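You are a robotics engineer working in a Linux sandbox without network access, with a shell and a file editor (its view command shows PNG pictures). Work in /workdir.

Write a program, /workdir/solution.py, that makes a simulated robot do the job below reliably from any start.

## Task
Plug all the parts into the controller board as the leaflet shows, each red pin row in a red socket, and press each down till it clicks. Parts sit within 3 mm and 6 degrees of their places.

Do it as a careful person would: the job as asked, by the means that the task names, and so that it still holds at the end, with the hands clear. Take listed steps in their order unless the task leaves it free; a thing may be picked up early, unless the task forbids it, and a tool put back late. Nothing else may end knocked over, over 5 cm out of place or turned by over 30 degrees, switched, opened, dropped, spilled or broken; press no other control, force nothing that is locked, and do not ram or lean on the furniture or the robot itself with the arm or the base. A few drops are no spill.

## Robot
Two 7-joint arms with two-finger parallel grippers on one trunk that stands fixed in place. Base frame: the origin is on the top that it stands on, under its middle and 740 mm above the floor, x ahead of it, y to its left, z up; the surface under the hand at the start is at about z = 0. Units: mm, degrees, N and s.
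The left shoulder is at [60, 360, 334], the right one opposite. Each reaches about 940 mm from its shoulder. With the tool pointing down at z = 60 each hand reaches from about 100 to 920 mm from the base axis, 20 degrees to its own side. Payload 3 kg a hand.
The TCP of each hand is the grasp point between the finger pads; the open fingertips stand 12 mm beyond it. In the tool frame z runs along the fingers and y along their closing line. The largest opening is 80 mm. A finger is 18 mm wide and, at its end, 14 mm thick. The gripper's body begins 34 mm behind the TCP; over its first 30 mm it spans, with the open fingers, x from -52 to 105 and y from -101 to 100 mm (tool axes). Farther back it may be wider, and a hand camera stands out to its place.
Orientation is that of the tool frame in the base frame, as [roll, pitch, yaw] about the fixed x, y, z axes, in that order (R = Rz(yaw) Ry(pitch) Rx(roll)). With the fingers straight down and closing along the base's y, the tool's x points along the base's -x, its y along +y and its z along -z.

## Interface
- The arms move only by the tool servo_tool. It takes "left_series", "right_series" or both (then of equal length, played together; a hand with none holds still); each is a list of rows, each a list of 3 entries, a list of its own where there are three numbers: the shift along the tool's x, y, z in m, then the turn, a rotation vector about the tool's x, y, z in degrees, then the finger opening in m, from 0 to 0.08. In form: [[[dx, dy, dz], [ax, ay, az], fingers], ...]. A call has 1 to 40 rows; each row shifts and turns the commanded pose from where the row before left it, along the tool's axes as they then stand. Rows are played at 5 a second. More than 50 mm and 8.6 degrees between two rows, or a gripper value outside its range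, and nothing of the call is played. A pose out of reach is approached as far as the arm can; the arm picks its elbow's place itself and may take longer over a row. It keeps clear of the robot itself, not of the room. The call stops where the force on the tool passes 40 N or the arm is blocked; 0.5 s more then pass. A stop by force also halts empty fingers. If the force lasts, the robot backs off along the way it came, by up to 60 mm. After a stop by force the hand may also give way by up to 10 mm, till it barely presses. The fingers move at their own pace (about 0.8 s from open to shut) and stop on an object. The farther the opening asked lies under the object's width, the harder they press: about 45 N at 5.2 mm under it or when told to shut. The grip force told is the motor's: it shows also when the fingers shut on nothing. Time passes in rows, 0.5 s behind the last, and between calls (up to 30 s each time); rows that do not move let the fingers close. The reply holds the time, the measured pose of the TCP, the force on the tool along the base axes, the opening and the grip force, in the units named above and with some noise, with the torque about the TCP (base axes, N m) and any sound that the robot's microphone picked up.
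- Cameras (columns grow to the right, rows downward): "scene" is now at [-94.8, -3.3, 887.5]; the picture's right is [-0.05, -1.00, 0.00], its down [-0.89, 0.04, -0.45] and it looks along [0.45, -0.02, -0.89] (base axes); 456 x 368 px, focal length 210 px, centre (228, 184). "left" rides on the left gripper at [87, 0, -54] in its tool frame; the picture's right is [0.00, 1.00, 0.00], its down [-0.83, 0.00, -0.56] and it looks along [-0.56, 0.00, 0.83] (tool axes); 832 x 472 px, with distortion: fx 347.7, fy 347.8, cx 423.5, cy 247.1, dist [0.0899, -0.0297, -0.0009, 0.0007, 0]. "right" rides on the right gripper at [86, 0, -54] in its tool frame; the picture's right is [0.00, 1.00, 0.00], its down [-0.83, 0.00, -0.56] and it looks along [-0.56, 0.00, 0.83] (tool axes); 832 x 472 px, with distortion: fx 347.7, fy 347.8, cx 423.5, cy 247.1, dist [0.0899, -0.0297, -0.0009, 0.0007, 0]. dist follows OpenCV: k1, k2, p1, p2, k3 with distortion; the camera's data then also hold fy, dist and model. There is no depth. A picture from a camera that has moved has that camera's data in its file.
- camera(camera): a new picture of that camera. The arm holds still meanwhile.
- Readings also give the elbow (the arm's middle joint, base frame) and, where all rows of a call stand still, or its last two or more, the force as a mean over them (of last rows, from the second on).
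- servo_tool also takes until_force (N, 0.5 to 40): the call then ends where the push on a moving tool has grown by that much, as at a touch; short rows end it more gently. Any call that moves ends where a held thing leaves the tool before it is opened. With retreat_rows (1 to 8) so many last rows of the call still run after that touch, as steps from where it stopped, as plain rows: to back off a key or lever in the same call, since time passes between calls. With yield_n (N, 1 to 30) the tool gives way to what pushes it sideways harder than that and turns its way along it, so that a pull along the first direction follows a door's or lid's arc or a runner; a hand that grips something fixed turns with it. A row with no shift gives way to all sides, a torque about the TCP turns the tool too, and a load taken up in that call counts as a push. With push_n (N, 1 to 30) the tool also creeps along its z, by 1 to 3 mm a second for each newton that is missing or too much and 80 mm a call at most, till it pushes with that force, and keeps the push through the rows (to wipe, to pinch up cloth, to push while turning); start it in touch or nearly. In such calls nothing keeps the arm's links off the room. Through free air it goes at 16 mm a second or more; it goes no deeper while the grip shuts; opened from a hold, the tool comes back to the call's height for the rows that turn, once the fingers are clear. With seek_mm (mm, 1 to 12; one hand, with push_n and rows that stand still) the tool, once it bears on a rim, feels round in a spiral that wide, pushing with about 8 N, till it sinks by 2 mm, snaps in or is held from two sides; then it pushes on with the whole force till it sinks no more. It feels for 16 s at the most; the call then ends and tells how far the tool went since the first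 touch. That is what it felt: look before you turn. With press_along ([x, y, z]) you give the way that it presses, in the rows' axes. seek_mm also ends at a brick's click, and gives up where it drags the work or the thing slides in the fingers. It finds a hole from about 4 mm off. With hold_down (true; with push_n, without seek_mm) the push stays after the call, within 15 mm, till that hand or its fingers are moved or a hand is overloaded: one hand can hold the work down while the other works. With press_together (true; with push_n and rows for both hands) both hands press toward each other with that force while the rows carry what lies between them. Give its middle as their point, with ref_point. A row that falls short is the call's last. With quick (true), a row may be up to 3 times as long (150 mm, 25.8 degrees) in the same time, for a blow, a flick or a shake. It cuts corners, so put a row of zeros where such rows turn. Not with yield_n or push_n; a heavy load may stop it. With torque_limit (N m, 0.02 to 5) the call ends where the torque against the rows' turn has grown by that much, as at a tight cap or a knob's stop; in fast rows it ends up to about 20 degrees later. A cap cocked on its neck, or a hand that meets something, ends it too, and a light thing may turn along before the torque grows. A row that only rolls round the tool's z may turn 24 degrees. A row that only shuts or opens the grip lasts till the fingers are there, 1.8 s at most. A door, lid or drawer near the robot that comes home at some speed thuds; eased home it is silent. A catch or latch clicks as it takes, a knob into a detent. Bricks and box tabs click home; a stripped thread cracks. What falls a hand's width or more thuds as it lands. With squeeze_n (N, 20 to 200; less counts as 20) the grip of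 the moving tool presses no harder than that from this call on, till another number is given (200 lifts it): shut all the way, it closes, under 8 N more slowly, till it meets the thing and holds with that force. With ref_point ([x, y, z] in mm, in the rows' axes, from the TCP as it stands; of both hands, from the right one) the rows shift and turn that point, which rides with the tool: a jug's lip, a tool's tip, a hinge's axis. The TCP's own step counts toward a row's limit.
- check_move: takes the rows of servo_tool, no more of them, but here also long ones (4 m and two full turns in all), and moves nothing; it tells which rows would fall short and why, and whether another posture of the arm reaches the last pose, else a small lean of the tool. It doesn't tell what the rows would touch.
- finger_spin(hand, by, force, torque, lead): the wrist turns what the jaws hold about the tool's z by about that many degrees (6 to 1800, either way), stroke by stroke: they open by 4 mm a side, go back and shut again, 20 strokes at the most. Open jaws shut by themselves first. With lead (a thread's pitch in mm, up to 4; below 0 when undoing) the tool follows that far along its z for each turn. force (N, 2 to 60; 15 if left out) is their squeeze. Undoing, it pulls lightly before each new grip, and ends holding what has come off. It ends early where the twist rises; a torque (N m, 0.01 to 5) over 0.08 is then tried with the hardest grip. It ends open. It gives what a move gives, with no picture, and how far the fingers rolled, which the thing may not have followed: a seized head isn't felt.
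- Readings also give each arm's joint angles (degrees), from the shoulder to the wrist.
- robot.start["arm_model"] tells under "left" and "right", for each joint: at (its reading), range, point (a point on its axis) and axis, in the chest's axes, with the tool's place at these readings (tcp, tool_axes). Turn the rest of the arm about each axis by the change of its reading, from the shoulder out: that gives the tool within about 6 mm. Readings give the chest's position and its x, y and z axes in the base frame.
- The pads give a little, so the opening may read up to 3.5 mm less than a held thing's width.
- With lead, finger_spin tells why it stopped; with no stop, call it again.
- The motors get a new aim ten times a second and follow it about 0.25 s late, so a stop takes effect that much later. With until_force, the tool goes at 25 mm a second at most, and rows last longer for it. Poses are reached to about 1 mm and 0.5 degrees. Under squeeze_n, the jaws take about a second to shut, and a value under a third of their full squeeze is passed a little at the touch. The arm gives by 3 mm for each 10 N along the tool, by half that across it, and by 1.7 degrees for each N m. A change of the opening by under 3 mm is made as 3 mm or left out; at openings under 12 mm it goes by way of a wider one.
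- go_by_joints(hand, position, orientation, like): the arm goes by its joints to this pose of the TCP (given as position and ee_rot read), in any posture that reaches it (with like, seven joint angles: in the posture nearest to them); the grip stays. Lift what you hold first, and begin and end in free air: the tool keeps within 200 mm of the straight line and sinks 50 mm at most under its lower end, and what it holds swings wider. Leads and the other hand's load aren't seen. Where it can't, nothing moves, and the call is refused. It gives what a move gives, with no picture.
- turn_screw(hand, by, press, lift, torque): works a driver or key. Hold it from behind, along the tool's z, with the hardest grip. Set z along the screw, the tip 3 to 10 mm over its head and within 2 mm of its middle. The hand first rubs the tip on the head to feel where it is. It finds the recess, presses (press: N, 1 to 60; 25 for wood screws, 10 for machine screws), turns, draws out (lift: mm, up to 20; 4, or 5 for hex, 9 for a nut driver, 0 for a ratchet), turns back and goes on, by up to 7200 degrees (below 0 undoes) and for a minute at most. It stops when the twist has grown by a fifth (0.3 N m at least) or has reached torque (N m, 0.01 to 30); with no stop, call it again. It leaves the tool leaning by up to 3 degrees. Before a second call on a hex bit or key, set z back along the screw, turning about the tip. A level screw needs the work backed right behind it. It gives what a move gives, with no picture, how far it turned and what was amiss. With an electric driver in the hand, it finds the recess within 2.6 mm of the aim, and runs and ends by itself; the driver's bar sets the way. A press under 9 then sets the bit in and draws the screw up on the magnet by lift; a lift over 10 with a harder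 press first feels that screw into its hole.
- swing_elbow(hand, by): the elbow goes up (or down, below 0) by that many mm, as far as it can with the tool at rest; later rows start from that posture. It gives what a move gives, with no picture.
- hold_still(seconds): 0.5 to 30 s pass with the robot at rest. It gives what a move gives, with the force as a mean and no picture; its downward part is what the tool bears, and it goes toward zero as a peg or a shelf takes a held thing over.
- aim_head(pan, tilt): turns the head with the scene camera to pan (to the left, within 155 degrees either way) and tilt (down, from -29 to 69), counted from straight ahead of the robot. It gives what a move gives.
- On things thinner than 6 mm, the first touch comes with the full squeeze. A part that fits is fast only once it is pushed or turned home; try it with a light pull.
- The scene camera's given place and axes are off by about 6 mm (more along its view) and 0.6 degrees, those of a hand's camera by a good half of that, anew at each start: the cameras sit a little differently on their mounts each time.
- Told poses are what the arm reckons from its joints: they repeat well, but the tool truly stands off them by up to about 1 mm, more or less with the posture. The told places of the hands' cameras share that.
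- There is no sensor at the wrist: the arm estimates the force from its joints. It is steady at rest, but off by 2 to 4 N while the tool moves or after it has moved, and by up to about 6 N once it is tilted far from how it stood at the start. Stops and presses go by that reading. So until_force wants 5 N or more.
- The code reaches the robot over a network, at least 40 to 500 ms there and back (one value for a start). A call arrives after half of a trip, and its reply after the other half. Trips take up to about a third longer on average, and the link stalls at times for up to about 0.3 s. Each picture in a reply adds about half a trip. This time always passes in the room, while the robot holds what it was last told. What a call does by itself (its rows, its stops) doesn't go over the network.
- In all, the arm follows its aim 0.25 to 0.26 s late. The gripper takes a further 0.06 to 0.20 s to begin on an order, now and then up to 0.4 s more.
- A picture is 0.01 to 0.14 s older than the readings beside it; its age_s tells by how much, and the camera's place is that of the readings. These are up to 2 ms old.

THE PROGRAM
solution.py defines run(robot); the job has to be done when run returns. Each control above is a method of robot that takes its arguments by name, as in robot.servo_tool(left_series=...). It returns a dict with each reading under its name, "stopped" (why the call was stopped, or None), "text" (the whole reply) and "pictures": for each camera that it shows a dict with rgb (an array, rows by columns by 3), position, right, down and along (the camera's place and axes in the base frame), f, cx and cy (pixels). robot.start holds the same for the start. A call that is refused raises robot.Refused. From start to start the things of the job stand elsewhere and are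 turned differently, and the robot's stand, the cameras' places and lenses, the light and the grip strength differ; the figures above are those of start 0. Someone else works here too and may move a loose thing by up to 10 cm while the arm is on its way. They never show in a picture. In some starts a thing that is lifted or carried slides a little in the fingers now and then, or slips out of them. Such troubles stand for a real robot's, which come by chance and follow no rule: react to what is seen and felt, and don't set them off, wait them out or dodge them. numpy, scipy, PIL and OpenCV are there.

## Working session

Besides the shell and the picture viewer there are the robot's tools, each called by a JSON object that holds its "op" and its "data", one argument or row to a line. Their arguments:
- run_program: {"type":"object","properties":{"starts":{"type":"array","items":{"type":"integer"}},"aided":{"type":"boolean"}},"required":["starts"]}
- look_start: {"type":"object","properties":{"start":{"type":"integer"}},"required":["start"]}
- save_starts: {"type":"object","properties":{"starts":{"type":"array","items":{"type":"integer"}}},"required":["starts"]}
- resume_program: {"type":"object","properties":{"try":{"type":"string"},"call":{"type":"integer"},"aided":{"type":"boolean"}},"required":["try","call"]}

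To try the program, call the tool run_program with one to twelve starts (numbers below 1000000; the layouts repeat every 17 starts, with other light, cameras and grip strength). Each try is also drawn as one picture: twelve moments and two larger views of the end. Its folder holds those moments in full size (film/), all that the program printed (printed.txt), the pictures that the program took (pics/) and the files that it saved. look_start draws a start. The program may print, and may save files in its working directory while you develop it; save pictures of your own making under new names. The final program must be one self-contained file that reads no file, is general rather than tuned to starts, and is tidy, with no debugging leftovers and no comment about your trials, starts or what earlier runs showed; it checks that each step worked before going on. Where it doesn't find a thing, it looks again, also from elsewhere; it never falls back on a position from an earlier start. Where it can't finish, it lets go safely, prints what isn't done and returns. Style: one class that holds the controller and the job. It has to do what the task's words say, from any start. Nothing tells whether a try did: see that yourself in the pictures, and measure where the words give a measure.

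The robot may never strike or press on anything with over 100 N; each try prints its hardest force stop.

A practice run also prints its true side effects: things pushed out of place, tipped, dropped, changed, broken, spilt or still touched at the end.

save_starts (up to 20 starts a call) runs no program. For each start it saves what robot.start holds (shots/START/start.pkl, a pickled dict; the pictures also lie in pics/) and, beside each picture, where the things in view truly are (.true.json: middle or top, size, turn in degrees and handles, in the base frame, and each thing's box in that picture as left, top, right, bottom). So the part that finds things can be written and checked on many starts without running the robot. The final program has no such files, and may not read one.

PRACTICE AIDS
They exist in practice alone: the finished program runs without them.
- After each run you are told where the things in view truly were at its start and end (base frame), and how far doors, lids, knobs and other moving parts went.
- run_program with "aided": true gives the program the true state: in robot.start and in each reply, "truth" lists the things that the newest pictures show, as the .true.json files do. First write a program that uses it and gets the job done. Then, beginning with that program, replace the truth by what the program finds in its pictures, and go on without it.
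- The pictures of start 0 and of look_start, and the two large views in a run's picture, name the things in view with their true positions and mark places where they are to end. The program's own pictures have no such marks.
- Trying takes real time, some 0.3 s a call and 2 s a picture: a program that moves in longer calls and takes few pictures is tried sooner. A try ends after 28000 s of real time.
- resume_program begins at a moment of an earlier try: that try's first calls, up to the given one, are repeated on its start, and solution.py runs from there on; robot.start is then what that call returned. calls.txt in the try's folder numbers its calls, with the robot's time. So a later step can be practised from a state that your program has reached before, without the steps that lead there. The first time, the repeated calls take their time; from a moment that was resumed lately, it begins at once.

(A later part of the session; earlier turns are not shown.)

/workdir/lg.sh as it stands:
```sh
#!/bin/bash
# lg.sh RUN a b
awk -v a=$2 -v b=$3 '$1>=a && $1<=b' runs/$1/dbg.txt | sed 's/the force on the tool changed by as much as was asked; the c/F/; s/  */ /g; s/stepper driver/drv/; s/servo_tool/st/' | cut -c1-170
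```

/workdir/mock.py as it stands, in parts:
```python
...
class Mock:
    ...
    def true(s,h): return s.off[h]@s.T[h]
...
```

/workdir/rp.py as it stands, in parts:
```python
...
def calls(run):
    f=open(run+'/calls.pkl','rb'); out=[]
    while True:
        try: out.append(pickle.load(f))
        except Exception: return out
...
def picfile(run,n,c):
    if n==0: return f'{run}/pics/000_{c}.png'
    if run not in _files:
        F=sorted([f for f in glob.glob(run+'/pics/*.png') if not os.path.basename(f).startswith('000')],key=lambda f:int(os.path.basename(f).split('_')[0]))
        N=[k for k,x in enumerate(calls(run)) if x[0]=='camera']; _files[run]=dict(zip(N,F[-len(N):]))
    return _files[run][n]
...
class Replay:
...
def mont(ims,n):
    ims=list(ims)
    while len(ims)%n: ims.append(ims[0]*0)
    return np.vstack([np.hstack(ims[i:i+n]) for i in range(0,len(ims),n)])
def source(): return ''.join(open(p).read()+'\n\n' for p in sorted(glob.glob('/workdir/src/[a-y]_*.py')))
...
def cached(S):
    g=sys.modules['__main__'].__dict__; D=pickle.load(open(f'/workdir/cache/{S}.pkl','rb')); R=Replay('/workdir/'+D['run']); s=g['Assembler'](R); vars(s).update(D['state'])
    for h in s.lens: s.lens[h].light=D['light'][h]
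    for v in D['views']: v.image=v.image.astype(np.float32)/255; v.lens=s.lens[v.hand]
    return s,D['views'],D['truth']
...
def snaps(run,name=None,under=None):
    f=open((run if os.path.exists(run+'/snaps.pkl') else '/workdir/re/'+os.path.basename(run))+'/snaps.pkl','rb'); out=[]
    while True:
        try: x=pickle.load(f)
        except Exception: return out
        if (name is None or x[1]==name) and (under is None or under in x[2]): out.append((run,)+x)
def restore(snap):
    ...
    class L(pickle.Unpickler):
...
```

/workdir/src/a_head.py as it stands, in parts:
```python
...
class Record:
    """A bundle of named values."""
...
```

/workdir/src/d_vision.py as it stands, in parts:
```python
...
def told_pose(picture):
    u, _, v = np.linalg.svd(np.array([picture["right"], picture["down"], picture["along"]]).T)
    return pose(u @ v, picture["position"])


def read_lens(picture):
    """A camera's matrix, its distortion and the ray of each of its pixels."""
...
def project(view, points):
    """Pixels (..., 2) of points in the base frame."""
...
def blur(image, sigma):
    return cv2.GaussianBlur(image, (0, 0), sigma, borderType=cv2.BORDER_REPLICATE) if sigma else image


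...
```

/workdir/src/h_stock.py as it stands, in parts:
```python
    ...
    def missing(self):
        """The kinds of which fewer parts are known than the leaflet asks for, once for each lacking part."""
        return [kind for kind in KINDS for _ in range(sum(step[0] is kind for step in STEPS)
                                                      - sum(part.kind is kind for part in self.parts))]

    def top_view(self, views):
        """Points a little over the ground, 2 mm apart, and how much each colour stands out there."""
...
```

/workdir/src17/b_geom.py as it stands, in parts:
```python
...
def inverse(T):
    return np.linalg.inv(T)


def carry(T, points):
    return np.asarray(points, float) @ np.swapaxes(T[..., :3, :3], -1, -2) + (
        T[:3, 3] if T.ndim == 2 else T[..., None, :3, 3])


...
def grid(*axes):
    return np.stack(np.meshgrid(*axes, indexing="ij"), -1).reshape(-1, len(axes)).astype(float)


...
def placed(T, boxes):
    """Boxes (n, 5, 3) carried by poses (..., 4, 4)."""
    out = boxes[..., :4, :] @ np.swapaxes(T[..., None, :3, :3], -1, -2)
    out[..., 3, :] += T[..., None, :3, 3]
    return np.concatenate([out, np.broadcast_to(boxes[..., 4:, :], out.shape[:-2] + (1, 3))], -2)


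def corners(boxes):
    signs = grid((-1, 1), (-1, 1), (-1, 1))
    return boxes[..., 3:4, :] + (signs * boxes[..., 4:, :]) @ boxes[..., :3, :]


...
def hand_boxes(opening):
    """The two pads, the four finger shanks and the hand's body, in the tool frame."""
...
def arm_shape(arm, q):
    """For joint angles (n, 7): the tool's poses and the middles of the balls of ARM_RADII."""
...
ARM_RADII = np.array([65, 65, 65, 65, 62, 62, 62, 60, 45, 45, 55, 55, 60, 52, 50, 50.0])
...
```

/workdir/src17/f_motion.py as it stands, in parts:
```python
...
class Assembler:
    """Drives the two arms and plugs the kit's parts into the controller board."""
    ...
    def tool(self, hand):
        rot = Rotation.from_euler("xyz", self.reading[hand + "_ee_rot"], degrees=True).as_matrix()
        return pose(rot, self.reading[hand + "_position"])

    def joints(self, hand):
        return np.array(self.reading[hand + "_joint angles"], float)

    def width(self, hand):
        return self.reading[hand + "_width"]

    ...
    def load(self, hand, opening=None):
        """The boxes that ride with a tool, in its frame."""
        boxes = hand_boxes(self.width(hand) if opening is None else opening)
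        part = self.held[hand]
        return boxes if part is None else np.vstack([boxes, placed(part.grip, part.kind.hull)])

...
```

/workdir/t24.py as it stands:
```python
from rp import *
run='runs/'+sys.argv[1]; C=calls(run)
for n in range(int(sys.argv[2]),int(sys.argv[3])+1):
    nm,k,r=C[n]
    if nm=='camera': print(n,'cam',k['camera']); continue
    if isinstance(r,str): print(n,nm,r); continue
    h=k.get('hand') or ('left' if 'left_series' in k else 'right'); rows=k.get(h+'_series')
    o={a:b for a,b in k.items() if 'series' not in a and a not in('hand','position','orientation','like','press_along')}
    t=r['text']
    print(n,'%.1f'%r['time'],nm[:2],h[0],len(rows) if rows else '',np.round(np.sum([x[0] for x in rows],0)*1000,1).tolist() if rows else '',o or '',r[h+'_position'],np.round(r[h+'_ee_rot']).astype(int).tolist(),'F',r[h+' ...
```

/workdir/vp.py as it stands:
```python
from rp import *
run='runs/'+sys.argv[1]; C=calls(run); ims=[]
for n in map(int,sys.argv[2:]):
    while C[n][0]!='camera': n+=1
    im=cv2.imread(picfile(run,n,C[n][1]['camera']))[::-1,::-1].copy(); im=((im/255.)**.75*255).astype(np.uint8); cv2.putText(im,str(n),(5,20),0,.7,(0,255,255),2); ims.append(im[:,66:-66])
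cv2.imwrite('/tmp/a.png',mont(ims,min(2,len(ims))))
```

View /tmp/a.png

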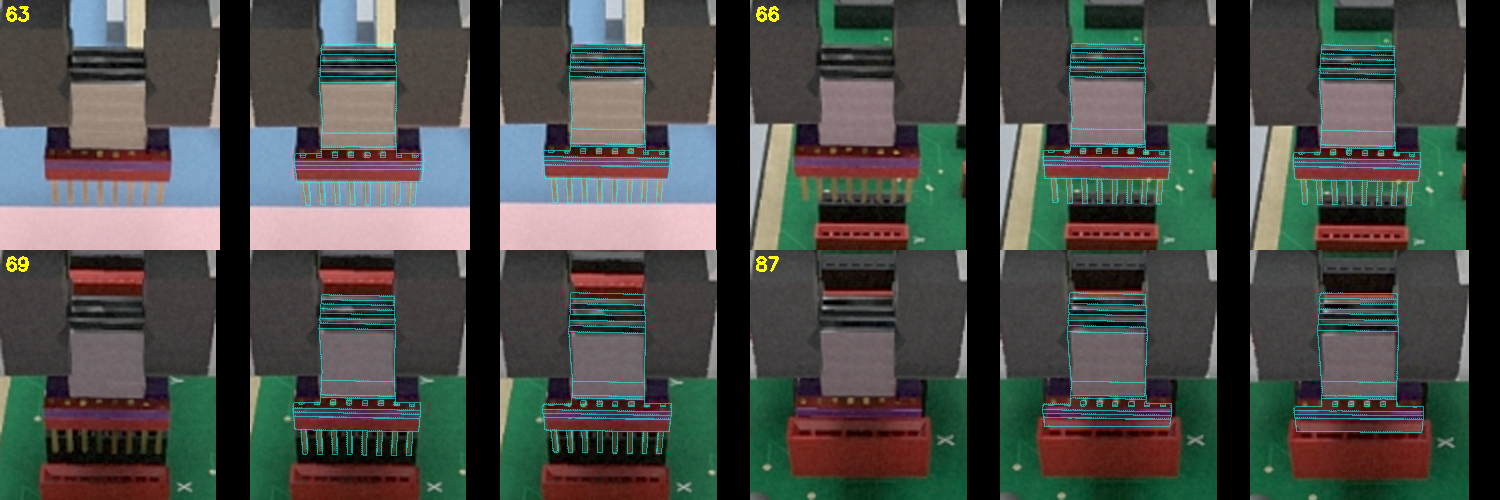

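```bash
cd /workdir; ./lg.sh 017_start52 254 440 | cut -c1-150; python3 vp.py 017_start52 302 306
```

```text
 254 458.9 measure 1 d [0.3, 0.3, -0.2] 0.6 deg e29.5 sh0.55 m0.8 sp0.1 seen1.04 lead253
 254 458.9 stands drv [view] -> 0.21 (0.3)
 254 458.9 empty_hands -> None (0.0)
 254 458.9 FIT 4 card reader
 262 471.3 inspect card reader <[475.5, -230.3, 11.1] z[0.95, 0.08, 0.3] y95> lead220 True (2)
 262 471.3 choose_grip card reader left [x26/38 a95 tip[0, 6, 3] sk0 c1.3] (6)
 268 489.1 measure 1 d [-0.1, 0.5, 0.1] 0.3 deg e44.2 sh0.72 m0.0 sp0.0 seen1.03 lead489
 271 495.3 reach None dz 0.0
 272 496.6 grasp left w 25.2 33.5 F [0.5, -1.4, 0.8] short [0.1, 0.4, 0.3]
 276 501.1 measure 1 d [0.3, 0.0, -2.8] 1.1 deg e26.4 sh0.45 m1.3 sp0.3 seen1.04 lead881
 276 501.1 choose_meeting left [x26/38 a1 tip[0, -5, 2] sk0 c1.1] (2)
 283 512.4 measure 2 d [-0.0, -0.0, -0.2] 0.7 deg e32.1 sh0.36 m0.3 sp0.2 seen1.05 lead1179
 283 512.4 measure 1 d [-1.4, -0.3, -0.4] 0.0 deg e73.8 sh0.68 m-0.1 sp0.3 seen1.02 lead1576
 286 518.4 reach dz 0.0
 287 519.5 grasp right w 24.8 33.4 F [0.7, 1.7, 0.4] short [-0.0, 0.2, 0.1]
 293 525.5 measure 2 d [0.3, -0.2, -0.2] 1.3 deg e38.8 sh0.48 m-0.3 sp0.3 seen1.04 lead1330
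 293 525.5 hand_over left [card reader -14 5] -> right (3.1)
 296 531.0 REFUSED go_by_joints it found no way there; nothing moved
 299 539.2 ! go_by_joints the held thing left the tool; the commanded pose is now the 
 299 539.2 travel SETBACK it slips out of the fingers
 299 539.2 plug_in SETBACK it slips out of the fingers
 299 539.2 fit SETBACK it slips out of the fingers
 308 552.3 take_stock [view view] -> None (4.8)
 308 552.3 forget card reader [339.4, 40.5, 90.0] -> None (5.0)
 308 552.3 empty_hands -> None (5.0)
 308 552.3 FIT 4 card reader
 316 567.4 find_kit [view view] -> True (3.2)
 326 585.9 calibrate left -> [view view view] (4.4)
 342 610.2 calibrate right -> [view view view] (4.3)
 348 619.1 get_bearings -> [view view view view view view] (16.1)
 348 619.1 take_stock [view view view view view view] -> None (37.1)
 348 619.1 start_afresh -> None (53.2)
 353 658.2 ! go_by_joints the arm was blocked (hand on something outside); the command 
 355 661.3 ! go_by_joints the arm was blocked (hand on something outside); the command 
 357 667.1 ! go_by_joints the arm was blocked (hand on something outside); the command 
 357 667.1 travel right [11.7, 41.4, -7.4, 99.2, 43.6, 74.7, 80.0] -> False (0.2)
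 368 680.1 take_stock [view view] -> None (5.4)
 368 680.1 forget card reader [575.0, -160.8, 11.8] -> None (5.9)
 368 680.1 inspect card reader <[575.0, -160.4, 11.7] z[-0.02, -0.95, 0.31] y179> lead0 False (8)
 376 695.1 find_kit [view view] -> True (2.7)
 386 712.4 calibrate left -> [view view view] (4.0)
 402 737.7 calibrate right -> [view view view] (4.5)
 408 747.0 get_bearings -> [view view view view view view] (15.4)
 408 747.0 take_stock [view view view view view view] -> None (41.9)
 408 747.0 start_afresh -> None (57.3)
 411 781.8 ! go_by_joints the force on the tool passed its limit at 40 N (the readings 
 413 783.9 ! go_by_joints the arm was blocked; the commanded pose is now the measured 
 415 789.5 ! go_by_joints the arm was blocked (hand on something outside); the command 
 415 789.5 travel right [-15.5, 40.6, 21.7, 106.1, 29.5, 62.1, -5.0] -> False (0.3)
 419 794.5 ! go_by_joints the force on the tool passed its limit at 40 N (the readings 
 421 797.6 ! go_by_joints the force on the tool passed its limit at 40 N (the readings 
 422 800.6 ! st F 
 423 801.7 ! go_by_joints the force on the tool passed its limit at 40 N (the readings 
 423 801.7 travel right [8.4, 46.6, -2.5, 89.1, 35.0, 80.2, 80.0] -> False (0.0)
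 433 814.7 take_stock [view view] -> None (6.0)
 433 814.7 forget card reader [586.4, -160.2, 11.8] -> None (6.3)
 433 814.7 inspect card reader <[586.4, -159.8, 11.7] z[0.06, -0.95, 0.3] y-176> lead0 False (9)
 433 814.7 locate SETBACK it is nowhere to be seen
 433 814.7 fit SETBACK it is nowhere to be seen
 433 814.7 empty_hands -> None (0.0)
 433 814.7 FIT 4 card reader
 435 827.8 ! go_by_joints the force on the tool passed its limit at 40 N (the readings 
 437 829.8 ! go_by_joints the arm was blocked (hand on something outside); the command 
 438 830.8 ! go_by_joints the arm was blocked (hand on something outside); the command 
 438 830.8 travel right [10.7, 50.9, -10.5, 89.3, 45.7, 94.2, 50.0] -> False (0.3)
 439 831.9 ! go_by_joints the arm was blocked; the commanded pose is now the measured 
```

View /tmp/a.png

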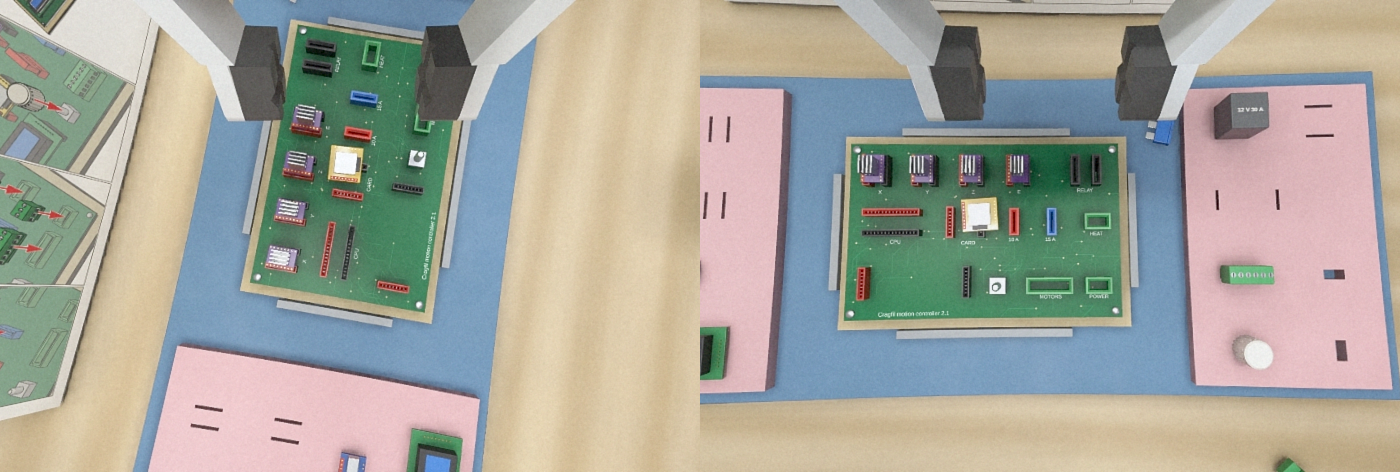

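```bash
cd /workdir; cat > t43.py <<'E'
from rp import *
exec(source())
np.set_printoptions(suppress=True,linewidth=200,precision=1)
run='runs/'+sys.argv[1]
for sn in snaps(run,'take_stock'):
    s,a,k=restore(sn); L=inverse(s.mat)@s.leaflet
    print(sn[1],'mat',s.mat[:3,3],'leaflet',s.leaflet[:3,3],'rel',L[:3,3],np.degrees(np.arctan2(L[1,0],L[0,0])).round(1),len(s.clutter),[k.name for k in s.missing()][:4])
    if sn[1]==int(sys.argv[2]):
        P,Cc=s.top_view(a[0]); kind=s.missing()[0]
        heat=blur(Cc[kind.shape.palette].max(0)+Cc[kind.shape.colour[0]],kind.shape.size.max()/10)
        im=np.hstack([Cc.max(0)/3,heat/3]).T[::-1]
        cv2.imwrite('/tmp/a.png',cv2.resize((np.clip(im,0,1)*255).astype(np.uint8),None,fx=1.6,fy=1.6)); print(heat.max(),P[np.unravel_index(heat.argmax(),heat.shape)])
E
export OMP_NUM_THREADS=1 OPENBLAS_NUM_THREADS=1; python3 t43.py 017_start52 308; ls runs/017_start52; python3 - <<'E'
import json,glob
f=sorted(glob.glob('/workdir/runs/017_start52/*.txt'))
print(f)
E
grep -i leaflet runs/017_start52/*.txt | grep -v dbg | head -5
```

```text
40 mat [333.8  39.7   0.3] leaflet [521.   42.3   0.3] rel [ -2.5 187.2  -0. ] -1.5 0 ['display', 'relay', 'card reader', 'processor']
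308 mat [333.8  39.7   0.3] leaflet [521.   42.3   0.3] rel [ -2.5 187.2  -0. ] -1.5 37 ['card reader']
0.67013544 [ 301.8 -210.3   26.3]
348 mat [333.8  39.4   0.6] leaflet [521.7  49.9   0.6] rel [-10.4 187.9   0. ] -1.9 37 ['display', 'relay', 'card reader', 'processor']
368 mat [333.8  39.4   0.6] leaflet [521.7  49.9   0.6] rel [-10.4 187.9   0. ] -1.9 37 ['card reader']
408 mat [333.6  39.4   0.5] leaflet [520.8  50.8   0.5] rel [-11.4 187.2   0. ] -1.9 37 ['display', 'relay', 'card reader', 'processor']
433 mat [333.6  39.4   0.5] leaflet [520.8  50.8   0.5] rel [-11.4 187.2   0. ] -1.9 37 ['card reader', 'knob']
453 mat [333.6  39.4   0.5] leaflet [520.8  50.8   0.5] rel [-11.4 187.2   0. ] -1.9 37 ['card reader']
493 mat [333.4  39.6   0.6] leaflet [520.4  43.2   0.6] rel [ -3.5 187.    0. ] -1.3 37 ['display', 'relay', 'card reader', 'processor']
533 mat [333.2  39.6   0.5] leaflet [520.6  43.6   0.5] rel [ -3.8 187.3   0. ] -1.4 37 ['display', 'relay', 'card reader', 'processor']
573 mat [333.2  39.5   0.5] leaflet [519.8  43.7   0.5] rel [ -4.1 186.6   0. ] -1.3 37 ['display', 'relay', 'card reader', 'processor']
613 mat [333.3  39.6   0.5] leaflet [519.8  42.8   0.5] rel [ -3.2 186.6  -0. ] -1.5 37 ['display', 'relay', 'card reader', 'processor']
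653 mat [333.4  39.6   0.5] leaflet [519.1  40.2   0.5] rel [ -0.5 185.7  -0. ] -1.4 37 ['display', 'relay', 'card reader', 'processor']
693 mat [333.4  39.3   0.5] leaflet [519.5  42.8   0.5] rel [ -3.3 186.1   0. ] -1.7 37 ['display', 'relay', 'card reader', 'processor']
733 mat [333.2  39.4   0.5] leaflet [520.4  43.5   0.5] rel [ -3.9 187.2  -0. ] -1.5 37 ['display', 'relay', 'card reader', 'processor']
773 mat [333.4  39.5   0.5] leaflet [520.7  46.2   0.5] rel [ -6.4 187.3  -0. ] -1.5 37 ['display', 'relay', 'card reader', 'processor']
calls.pkl
calls.txt
dbg.txt
film
film.png
pics
printed.txt
snaps.pkl
solution.py
['/workdir/runs/017_start52/calls.txt', '/workdir/runs/017_start52/dbg.txt', '/workdir/runs/017_start52/printed.txt']
```

View /tmp/a.png

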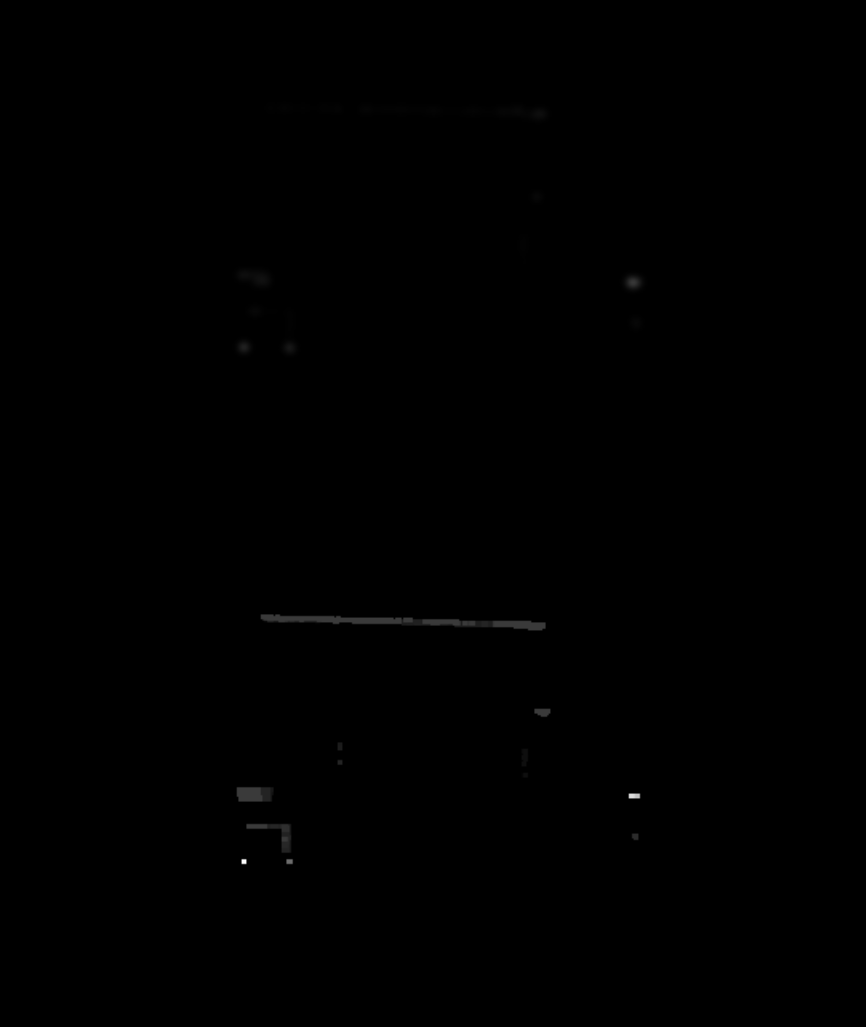

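```bash
cd /workdir; python3 t24.py 017_start52 349 358 | cut -c1-220; python3 t24.py 017_start52 409 416 | cut -c1-220; python3 - <<'E'
from rp import *
a=cv2.imread('runs/017_start52/pics/000_scene.png'); a=cv2.resize(a,None,fx=1.5,fy=1.5)
C=calls('runs/017_start52'); n=349
while C[n][0]!='camera': n+=1
b=cv2.imread(picfile('runs/017_start52',n,C[n][1]['camera']))[::-1,::-1]; b=cv2.resize(b,(int(832*552/472),552)); print(n)
cv2.imwrite('/tmp/a.png',np.hstack([a,b]))
E
```

```text
349 651.8 go r    [588.2, -335.4, 156.6] [143, -29, 170] F [1.1, 1.5, 1.0] w 79.9  
350 653.1 go r    [588.7, -215.0, 76.3] [143, -29, 170] F [-0.1, 2.0, 1.0] w 79.9  
351 654.0 se r 1 [0, 0, 0]  [588.3, -215.0, 76.2] [143, -28, 170] F [-0.3, 1.8, 1.2] w 79.9  
352 cam right
353 658.2 go r    [594.2, -294.8, 123.4] [-156, -40, 90] F [1.8, 1.7, 1.2] w 79.9 stopped (right hand): the arm was blocked (hand on something 
354 659.2 go l    [389.5, 430.2, 586.3] [-177, 15, -158] F [-0.4, -0.2, 0.2] w 79.9  
355 661.3 go r    [594.4, -262.0, 105.9] [-150, -36, 80] F [1.6, 1.2, 0.1] w 79.9 stopped (right hand): the arm was blocked (hand on something 
356 665.0 se r 15 [41.2, -28.0, -49.1] {'until_force': 12} [593.9, -263.1, 175.8] [-150, -36, 80] F [2.1, 1.6, 1.6] w 79.9  
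357 667.1 go r    [596.9, -241.4, 142.8] [-148, -34, 75] F [2.6, 2.2, -0.3] w 79.9 stopped (right hand): the arm was blocked (hand on something 
358 668.5 go r    [606.0, -222.2, 61.5] [-143, -52, 68] F [0.5, 1.7, 0.9] w 79.9  
409 778.4 go r    [482.7, -157.2, 258.7] [180, -29, -120] F [2.5, 0.5, 0.9] w 79.9  
410 780.6 go r    [607.7, -331.5, 156.5] [143, -29, 179] F [2.0, 3.5, 1.9] w 79.9  
411 781.8 go r    [614.6, -292.0, 128.7] [143, -29, 179] F [0.5, 1.3, 1.0] w 79.9 stopped (right hand): the force on the tool passed its limit 
412 782.7 go l    [390.2, 429.6, 586.5] [-175, 14, -148] F [-0.2, 0.1, 0.0] w 79.9  
413 783.9 go r    [618.3, -282.5, 119.6] [143, -28, 178] F [1.8, 1.6, -1.0] w 79.9 stopped (right hand): the arm was blocked; the commanded pos 
414 787.6 se r 15 [33.1, 37.4, -49.1] {'until_force': 12} [619.4, -284.0, 190.8] [143, -28, 178] F [0.9, 1.9, -0.1] w 79.9  
415 789.5 go r    [607.8, -281.6, 185.8] [143, -28, 177] F [1.2, 0.2, -0.2] w 79.9 stopped (right hand): the arm was blocked (hand on something 
416 791.3 go r    [610.1, -228.8, 55.7] [-179, -66, 108] F [0.8, 2.8, 0.7] w 79.9  
352
```

View /tmp/a.png

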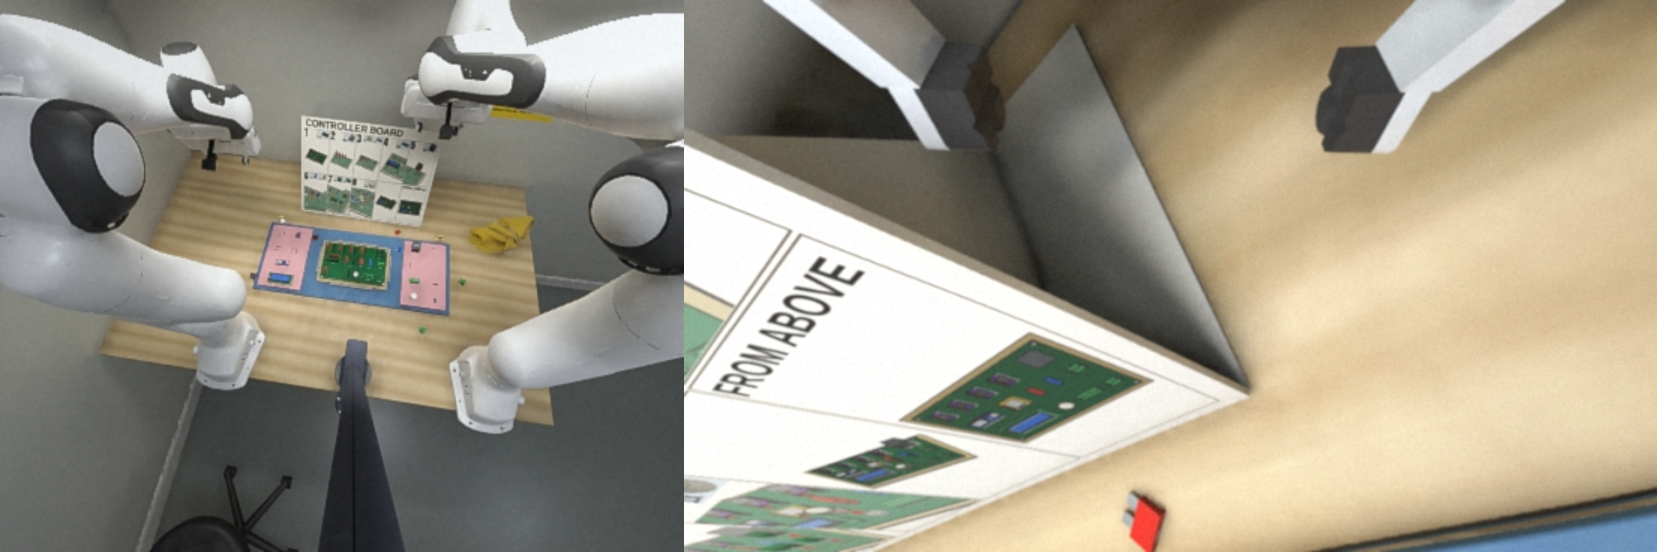

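```bash
cd /workdir; cat > t44.py <<'E'
from rp import *
exec(source())
np.set_printoptions(suppress=True,linewidth=200,precision=0)
for run in sorted(glob.glob('runs/01[4-7]_*')):
    try: R=Replay(run); s=Assembler(R)
    except Exception: continue
    for n,(nm,k,r) in enumerate(R.C):
        if nm=='go_by_joints' and isinstance(r,dict) and r.get('stopped') and 'left the' not in r['stopped']:
            h=k['hand']; s.reading=r; T,B=arm_shape(s.arms[h],s.joints(h)[None]); P=corners(placed(s.tool(h),hand_boxes(s.width(h)))).reshape(-1,3); B=B[0]
            print(run[5:],n,h[0],s.tool(h)[:3,3],'hand',P.min(0),P.max(0),'balls',(B[6:]-ARM_RADII[6:,None]).min(0),(B[6:]+ARM_RADII[6:,None]).max(0),r['stopped'][22:60])
E
python3 t44.py | head -50; python3 - <<'E'
import json,glob
d=json.load(open(sorted(glob.glob('/workdir/shots/*/pics/*scene.true.json'))[0])); print([ (x['name'],x.get('middle'),x.get('size')) for x in (d if isinstance(d,list) else d['things'])][-8:])
E
```

```text
017_start44 165 r [621. -21. 395.] hand [ 488. -108.  375.] [710.  66. 573.] balls [ 215. -294.  472.] [632.  13. 730.] the force on the tool passed its limit
017_start44 166 r [620. -56. 417.] hand [ 487. -138.  397.] [709.  34. 595.] balls [ 201. -315.  495.] [630. -14. 742.] the force on the tool passed its limit
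017_start52 353 r [ 594. -295.  123.] hand [ 512. -407.   93.] [ 741. -246.  250.] balls [ 372. -513.  169.] [ 737. -286.  588.] the arm was blocked (hand on something
017_start52 355 r [ 594. -262.  106.] hand [ 511. -370.   71.] [ 743. -211.  241.] balls [ 377. -479.  153.] [ 737. -252.  577.] the arm was blocked (hand on something
017_start52 357 r [ 597. -241.  143.] hand [ 513. -350.  106.] [ 745. -191.  281.] balls [ 363. -462.  190.] [ 738. -233.  602.] the arm was blocked (hand on something
017_start52 411 r [ 615. -292.  129.] hand [ 539. -443.   87.] [ 721. -230.  297.] balls [ 373. -522.  175.] [ 750. -295.  581.] the force on the tool passed its limit
017_start52 413 r [ 618. -282.  120.] hand [ 542. -434.   78.] [ 724. -221.  288.] balls [ 377. -512.  166.] [ 750. -286.  575.] the arm was blocked; the commanded pos
017_start52 415 r [ 608. -282.  186.] hand [ 530. -433.  144.] [ 712. -220.  355.] balls [ 345. -514.  233.] [ 737. -287.  624.] the arm was blocked (hand on something
017_start52 419 r [ 613. -221.   54.] hand [ 529. -357.   27.] [ 757. -190.  182.] balls [ 416. -476.   71.] [ 750. -277.  501.] the force on the tool passed its limit
017_start52 421 r [ 614. -218.   55.] hand [ 528. -342.   26.] [ 758. -188.  180.] balls [ 411. -461.   83.] [ 749. -252.  515.] the force on the tool passed its limit
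017_start52 423 r [ 613. -218.   98.] hand [ 528. -342.   68.] [ 757. -186.  222.] balls [ 395. -461.  128.] [ 747. -250.  551.] the force on the tool passed its limit
017_start52 435 r [ 605. -287.  283.] hand [ 536. -431.  262.] [ 746. -218.  426.] balls [ 320. -505.  337.] [ 751. -265.  682.] the force on the tool passed its limit
017_start52 437 r [ 604. -287.  282.] hand [ 536. -431.  261.] [ 745. -218.  425.] balls [ 320. -505.  337.] [ 751. -265.  682.] the arm was blocked (hand on something
017_start52 438 r [ 604. -287.  282.] hand [ 536. -431.  262.] [ 746. -218.  425.] balls [ 320. -505.  337.] [ 751. -265.  682.] the arm was blocked (hand on something
017_start52 439 r [ 605. -285.  282.] hand [ 536. -429.  261.] [ 747. -217.  424.] balls [ 320. -504.  335.] [ 751. -265.  681.] the arm was blocked; the commanded pos
[('stepper driver', None, [15.0, 20.0, 22.0]), ('processor module', None, [44.0, 18.0, 14.0]), ('display module', None, [80.0, 36.0, 18.0]), ('heater relay', None, [26.0, 26.0, 32.0]), ('long terminal plug', None, [30.0, 13.0, 20.0]), ('controller leaflet', None, [420.0, 193.0, 265.0]), ('yellow duster', None, None)]
```

```bash
cd /workdir; cat > t45.py <<'E'
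from rp import *
exec(source())
ims=[]
for S in range(18,35):
    D=pickle.load(open(f'cache/{S}.pkl','rb')); R=Replay(D['run']); p=R.start['pictures']['scene']; mat=D['state']['mat']
    v=Record(lens=read_lens(p),pose=told_pose(p)); xs,ys=np.arange(-900,900,4.5),np.arange(700,-200,-4.5)
    P=carry(mat,grid(ys,xs,[0])[:,[1,0,2]]); uv=project(v,P).reshape(len(ys),len(xs),2).astype(np.float32)
    im=cv2.remap(p['rgb'],uv[...,0],uv[...,1],cv2.INTER_LINEAR)[...,::-1].copy()
    for y in (370,500): im[int((700-y)/4.5),::3]=(0,0,255)
    for x in (-790,790): im[::3,int((x+900)/4.5)]=(0,0,255)
    cv2.putText(im,'%d %d %d'%(S%17,*mat[:2,3]),(3,195),0,.5,(0,255,255),1); ims.append(im)
cv2.imwrite('/tmp/a.png',mont(ims,4))
E
python3 t45.py
```

```text
(no output)
```

View /tmp/a.png

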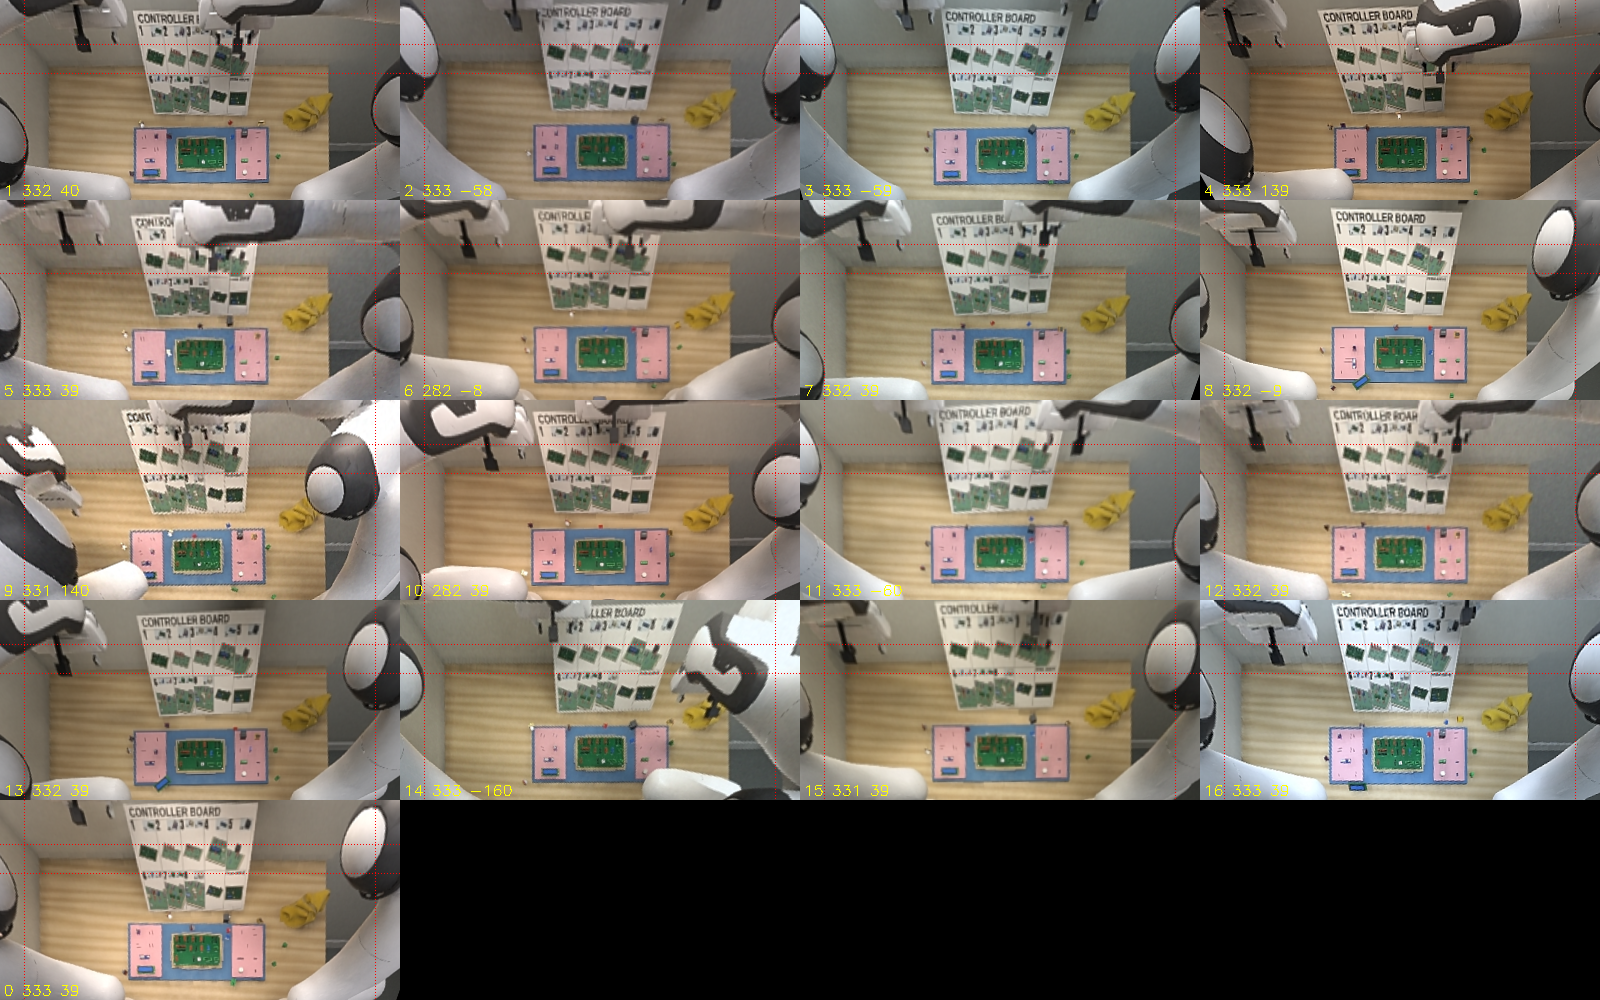

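```bash
cd /workdir; ./lg.sh 017_start44 877 925 | cut -c1-150; ./lg.sh 017_start42 492 520 | cut -c1-150;  ./lg.sh 017_start49 228 345 | cut -c1-150; export OMP_NUM_THREADS=1 OPENBLAS_NUM_THREADS=1;  python3 vp.py 017_start44 883 887 897 901
```

```text
 877 1409.2 measure 2 d [-0.7, -0.1, 1.4] 1.4 deg e42.3 sh0.61 m0.6 sp0.1 seen1.11 lead0
 877 1409.2 stands long terminal plug [view view] -> 1.44 (0.8)
 877 1409.2 empty_hands -> None (0.0)
 877 1409.2 FIT 13 knob
 883 1416.7 inspect knob <[194.9, -151.3, 19.4] z[0.0, -0.0, 1.0] y-91> lead0 True (3)
 883 1416.7 choose_grip knob left [y19/31 a0 tip[0, 0, 5] sk0 c0.5] (2)
 887 1423.8 measure 1 d [0.6, 0.8, -0.1] 0.3 deg e4.0 sh0.16 m1.6 sp0.0 seen1.01 lead0
 887 1423.8 pick_up SETBACK it has been moved
 887 1423.8 fit SETBACK it has been moved
 887 1423.8 empty_hands -> None (0.0)
 887 1423.8 FIT 13 knob
 895 1434.9 inspect knob <[195.4, -151.3, 19.5] z[0.0, -0.0, 1.0] y-92> lead0 True (3)
 895 1434.9 choose_grip knob left [y19/31 a0 tip[0, 0, 5] sk0 c0.5] (2)
 901 1448.2 measure 1 d [0.4, 0.5, -0.0] 0.6 deg e1.9 sh0.08 m1.9 sp0.0 seen1.00 lead0
 901 1448.2 pick_up SETBACK it has been moved
 901 1448.2 fit SETBACK it has been moved
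 901 1448.2 empty_hands -> None (0.0)
 901 1448.2 FIT 13 knob
 909 1460.2 inspect knob <[195.5, -151.4, 19.5] z[-0.0, 0.0, 1.0] y-91> lead0 True (3)
 909 1460.2 choose_grip knob left [y19/30 a0 tip[0, 0, 5] sk0 c0.5] (2)
 915 1471.5 measure 1 d [0.4, 0.6, -0.1] 0.3 deg e4.7 sh0.18 m1.7 sp0.0 seen1.00 lead0
 918 1476.4 reach None dz 0.0
 919 1477.4 grasp left w 18.5 28.9 F [-2.2, 1.2, 3.3] short [0.2, 0.0, 0.1]
 923 1481.7 measure 1 d [0.2, 0.3, 0.4] 5.4 deg e5.8 sh0.12 m2.2 sp0.3 seen1.12 lead0
 492 729.1 measure 1 d [-0.4, 0.5, -0.0] 0.2 deg e59.2 sh0.53 m1.9 sp0.0 seen1.12 lead1466
 492 729.1 stands processor [view] -> 0.08 (0.5)
 492 729.1 empty_hands -> None (0.0)
 492 729.1 FIT 6 display
 500 740.6 inspect display <[207.6, 159.6, 14.0] z[-0.31, -0.04, 0.95] y123> lead227 True (6)
 500 740.6 choose_grip display right [y26/34 a3 tip[-2, 0, 9] sk0 c1.0] (1)
 506 756.1 measure 1 d [-1.2, 0.6, 0.4] 1.2 deg e30.4 sh0.13 m2.0 sp0.3 seen1.15 lead413
 506 756.1 pick_up SETBACK it has been moved
 506 756.1 fit SETBACK it has been moved
 506 756.1 empty_hands -> None (0.0)
 506 756.1 FIT 6 display
 514 767.0 inspect display <[207.1, 159.6, 13.8] z[-0.3, -0.03, 0.95] y122> lead241 True (5)
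 514 767.0 choose_grip display right [y26/37 a2 tip[-2, 0, 9] sk0 c1.1] (1)
 520 781.4 measure 1 d [-0.3, -0.3, 0.0] 1.5 deg e132.1 sh0.56 m2.4 sp0.1 seen1.09 lead613
 228 435.6 measure 1 d [0.2, 0.1, 0.4] 1.1 deg e33.4 sh0.60 m0.6 sp0.1 seen1.04 lead237
 228 435.6 stands drv [view] -> 0.37 (0.3)
 228 435.6 empty_hands -> None (0.0)
 228 435.6 FIT 3 drv
 240 452.1 take_stock [view view] -> None (6.1)
 240 452.1 forget drv [401.5, 337.6, 21.3] -> None (6.3)
 240 452.1 inspect drv <[401.5, 337.6, 16.1] z[-0.0, -0.01, 1.0] y-90> lead0 False (8)
 248 472.7 find_kit [view view] -> True (3.1)
 258 493.2 calibrate left -> [view view view] (4.5)
 274 521.3 calibrate right -> [view view view] (4.4)
 280 531.9 get_bearings -> [view view view view view view] (16.3)
 280 531.9 take_stock [view view view view view view] -> None (58.8)
 280 531.9 start_afresh -> None (75.1)
 288 574.3 find_kit [view view] -> True (2.9)
 298 593.7 calibrate left -> [view view view] (4.3)
 314 621.7 calibrate right -> [view view view] (4.6)
 320 632.1 get_bearings -> [view view view view view view] (15.9)
 320 632.1 take_stock [view view view view view view] -> None (46.2)
 320 632.1 start_afresh -> None (62.0)
 326 670.5 inspect drv <[447.5, 384.0, 8.7] z[0.5, -0.83, -0.25] y120> lead136 True (1)
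 326 670.5 choose_grip drv left [y20/33 a122 tip[3, 0, 0] sk0 c0.8] (3)
 330 680.3 measure 1 d [0.0, 0.1, 0.0] 0.1 deg e0.1 sh0.03 m-3.0 sp0.0 seen0.96 lead138
 330 680.3 pick_up SETBACK it has been moved
 330 680.3 fit SETBACK it has been moved
 330 680.3 empty_hands -> None (0.0)
 330 680.3 FIT 3 drv
 342 698.6 take_stock [view view] -> None (2.9)
 342 698.6 forget drv [450.1, 379.7, 7.4] -> None (3.1)
 342 698.6 inspect drv <[447.5, 384.0, 8.7] z[0.5, -0.83, -0.25] y120> lead136 False (4)
```

View /tmp/a.png

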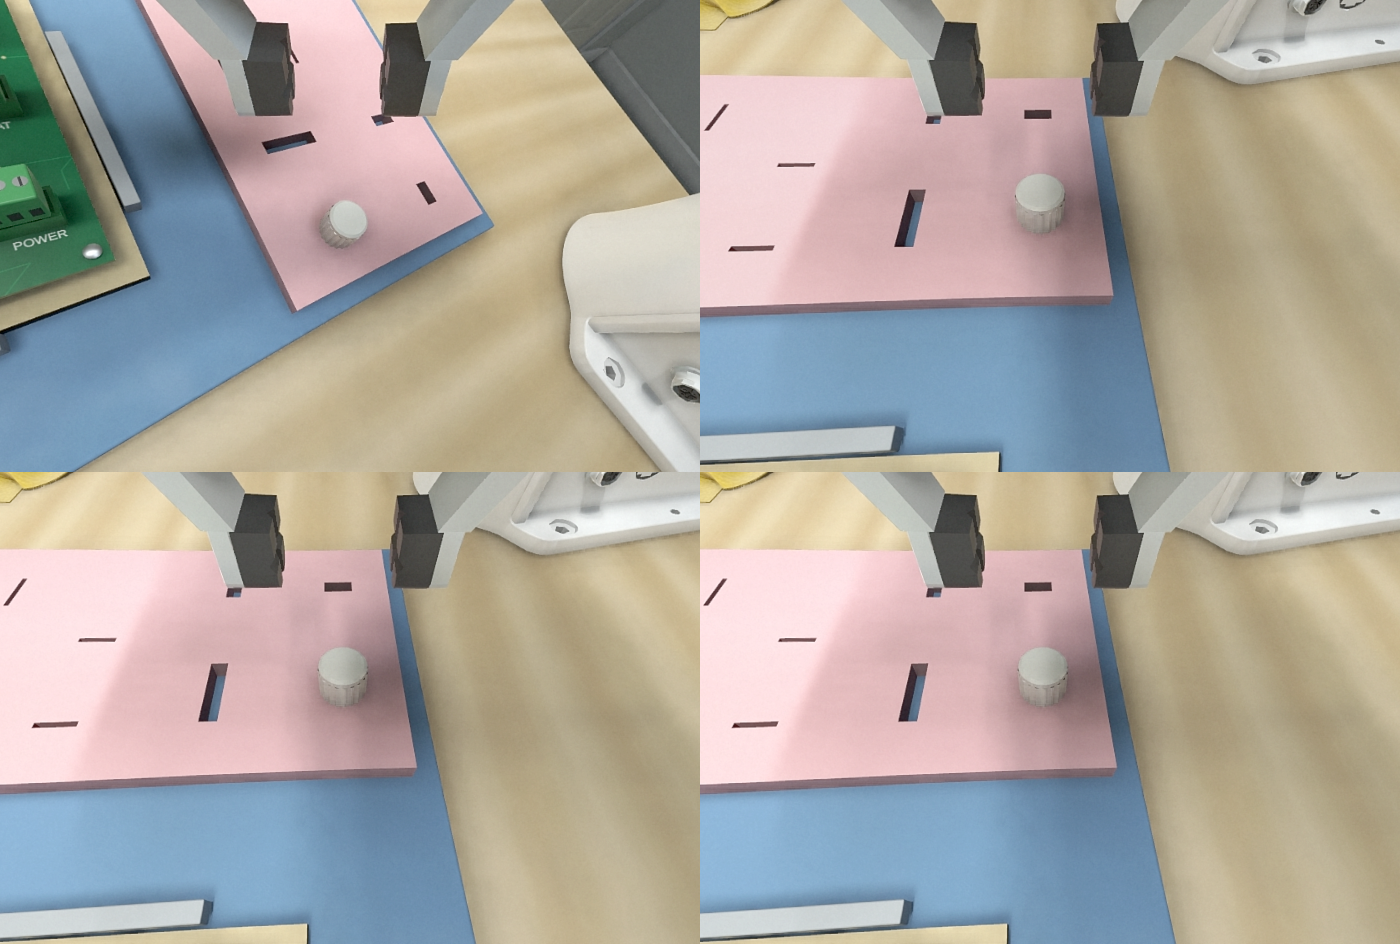

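```bash
cd /workdir; ./lg.sh 017_start49 342 360 | cut -c1-150; export OMP_NUM_THREADS=1 OPENBLAS_NUM_THREADS=1;  python3 vp.py 017_start49 230 233 237 240 323 330
```

```text
 342 698.6 take_stock [view view] -> None (2.9)
 342 698.6 forget drv [450.1, 379.7, 7.4] -> None (3.1)
 342 698.6 inspect drv <[447.5, 384.0, 8.7] z[0.5, -0.83, -0.25] y120> lead136 False (4)
 348 709.4 inspect drv <[389.4, 386.0, 8.7] z[0.53, -0.81, -0.25] y121> lead355 True (2)
 348 709.4 choose_grip drv left [y20/33 a96 tip[4, 0, -3] sk1 c0.8] (3)
 352 719.3 measure 1 d [0.3, -0.1, -0.0] 0.6 deg e45.8 sh0.73 m0.9 sp0.0 seen0.97 lead763
 355 725.4 reach None dz 0.0
 356 726.7 grasp left w 19.7 42.0 F [-0.3, 1.5, 2.4] short [0.7, -0.0, -0.4]
 360 731.8 measure 1 d [0.5, -0.5, -0.2] 0.8 deg e47.8 sh0.65 m-0.7 sp0.5 seen1.10 lead1172
 360 731.8 choose_meeting left [x9/19 a0 tip[0, 1, 11] sk0 c0.7] (2)
```

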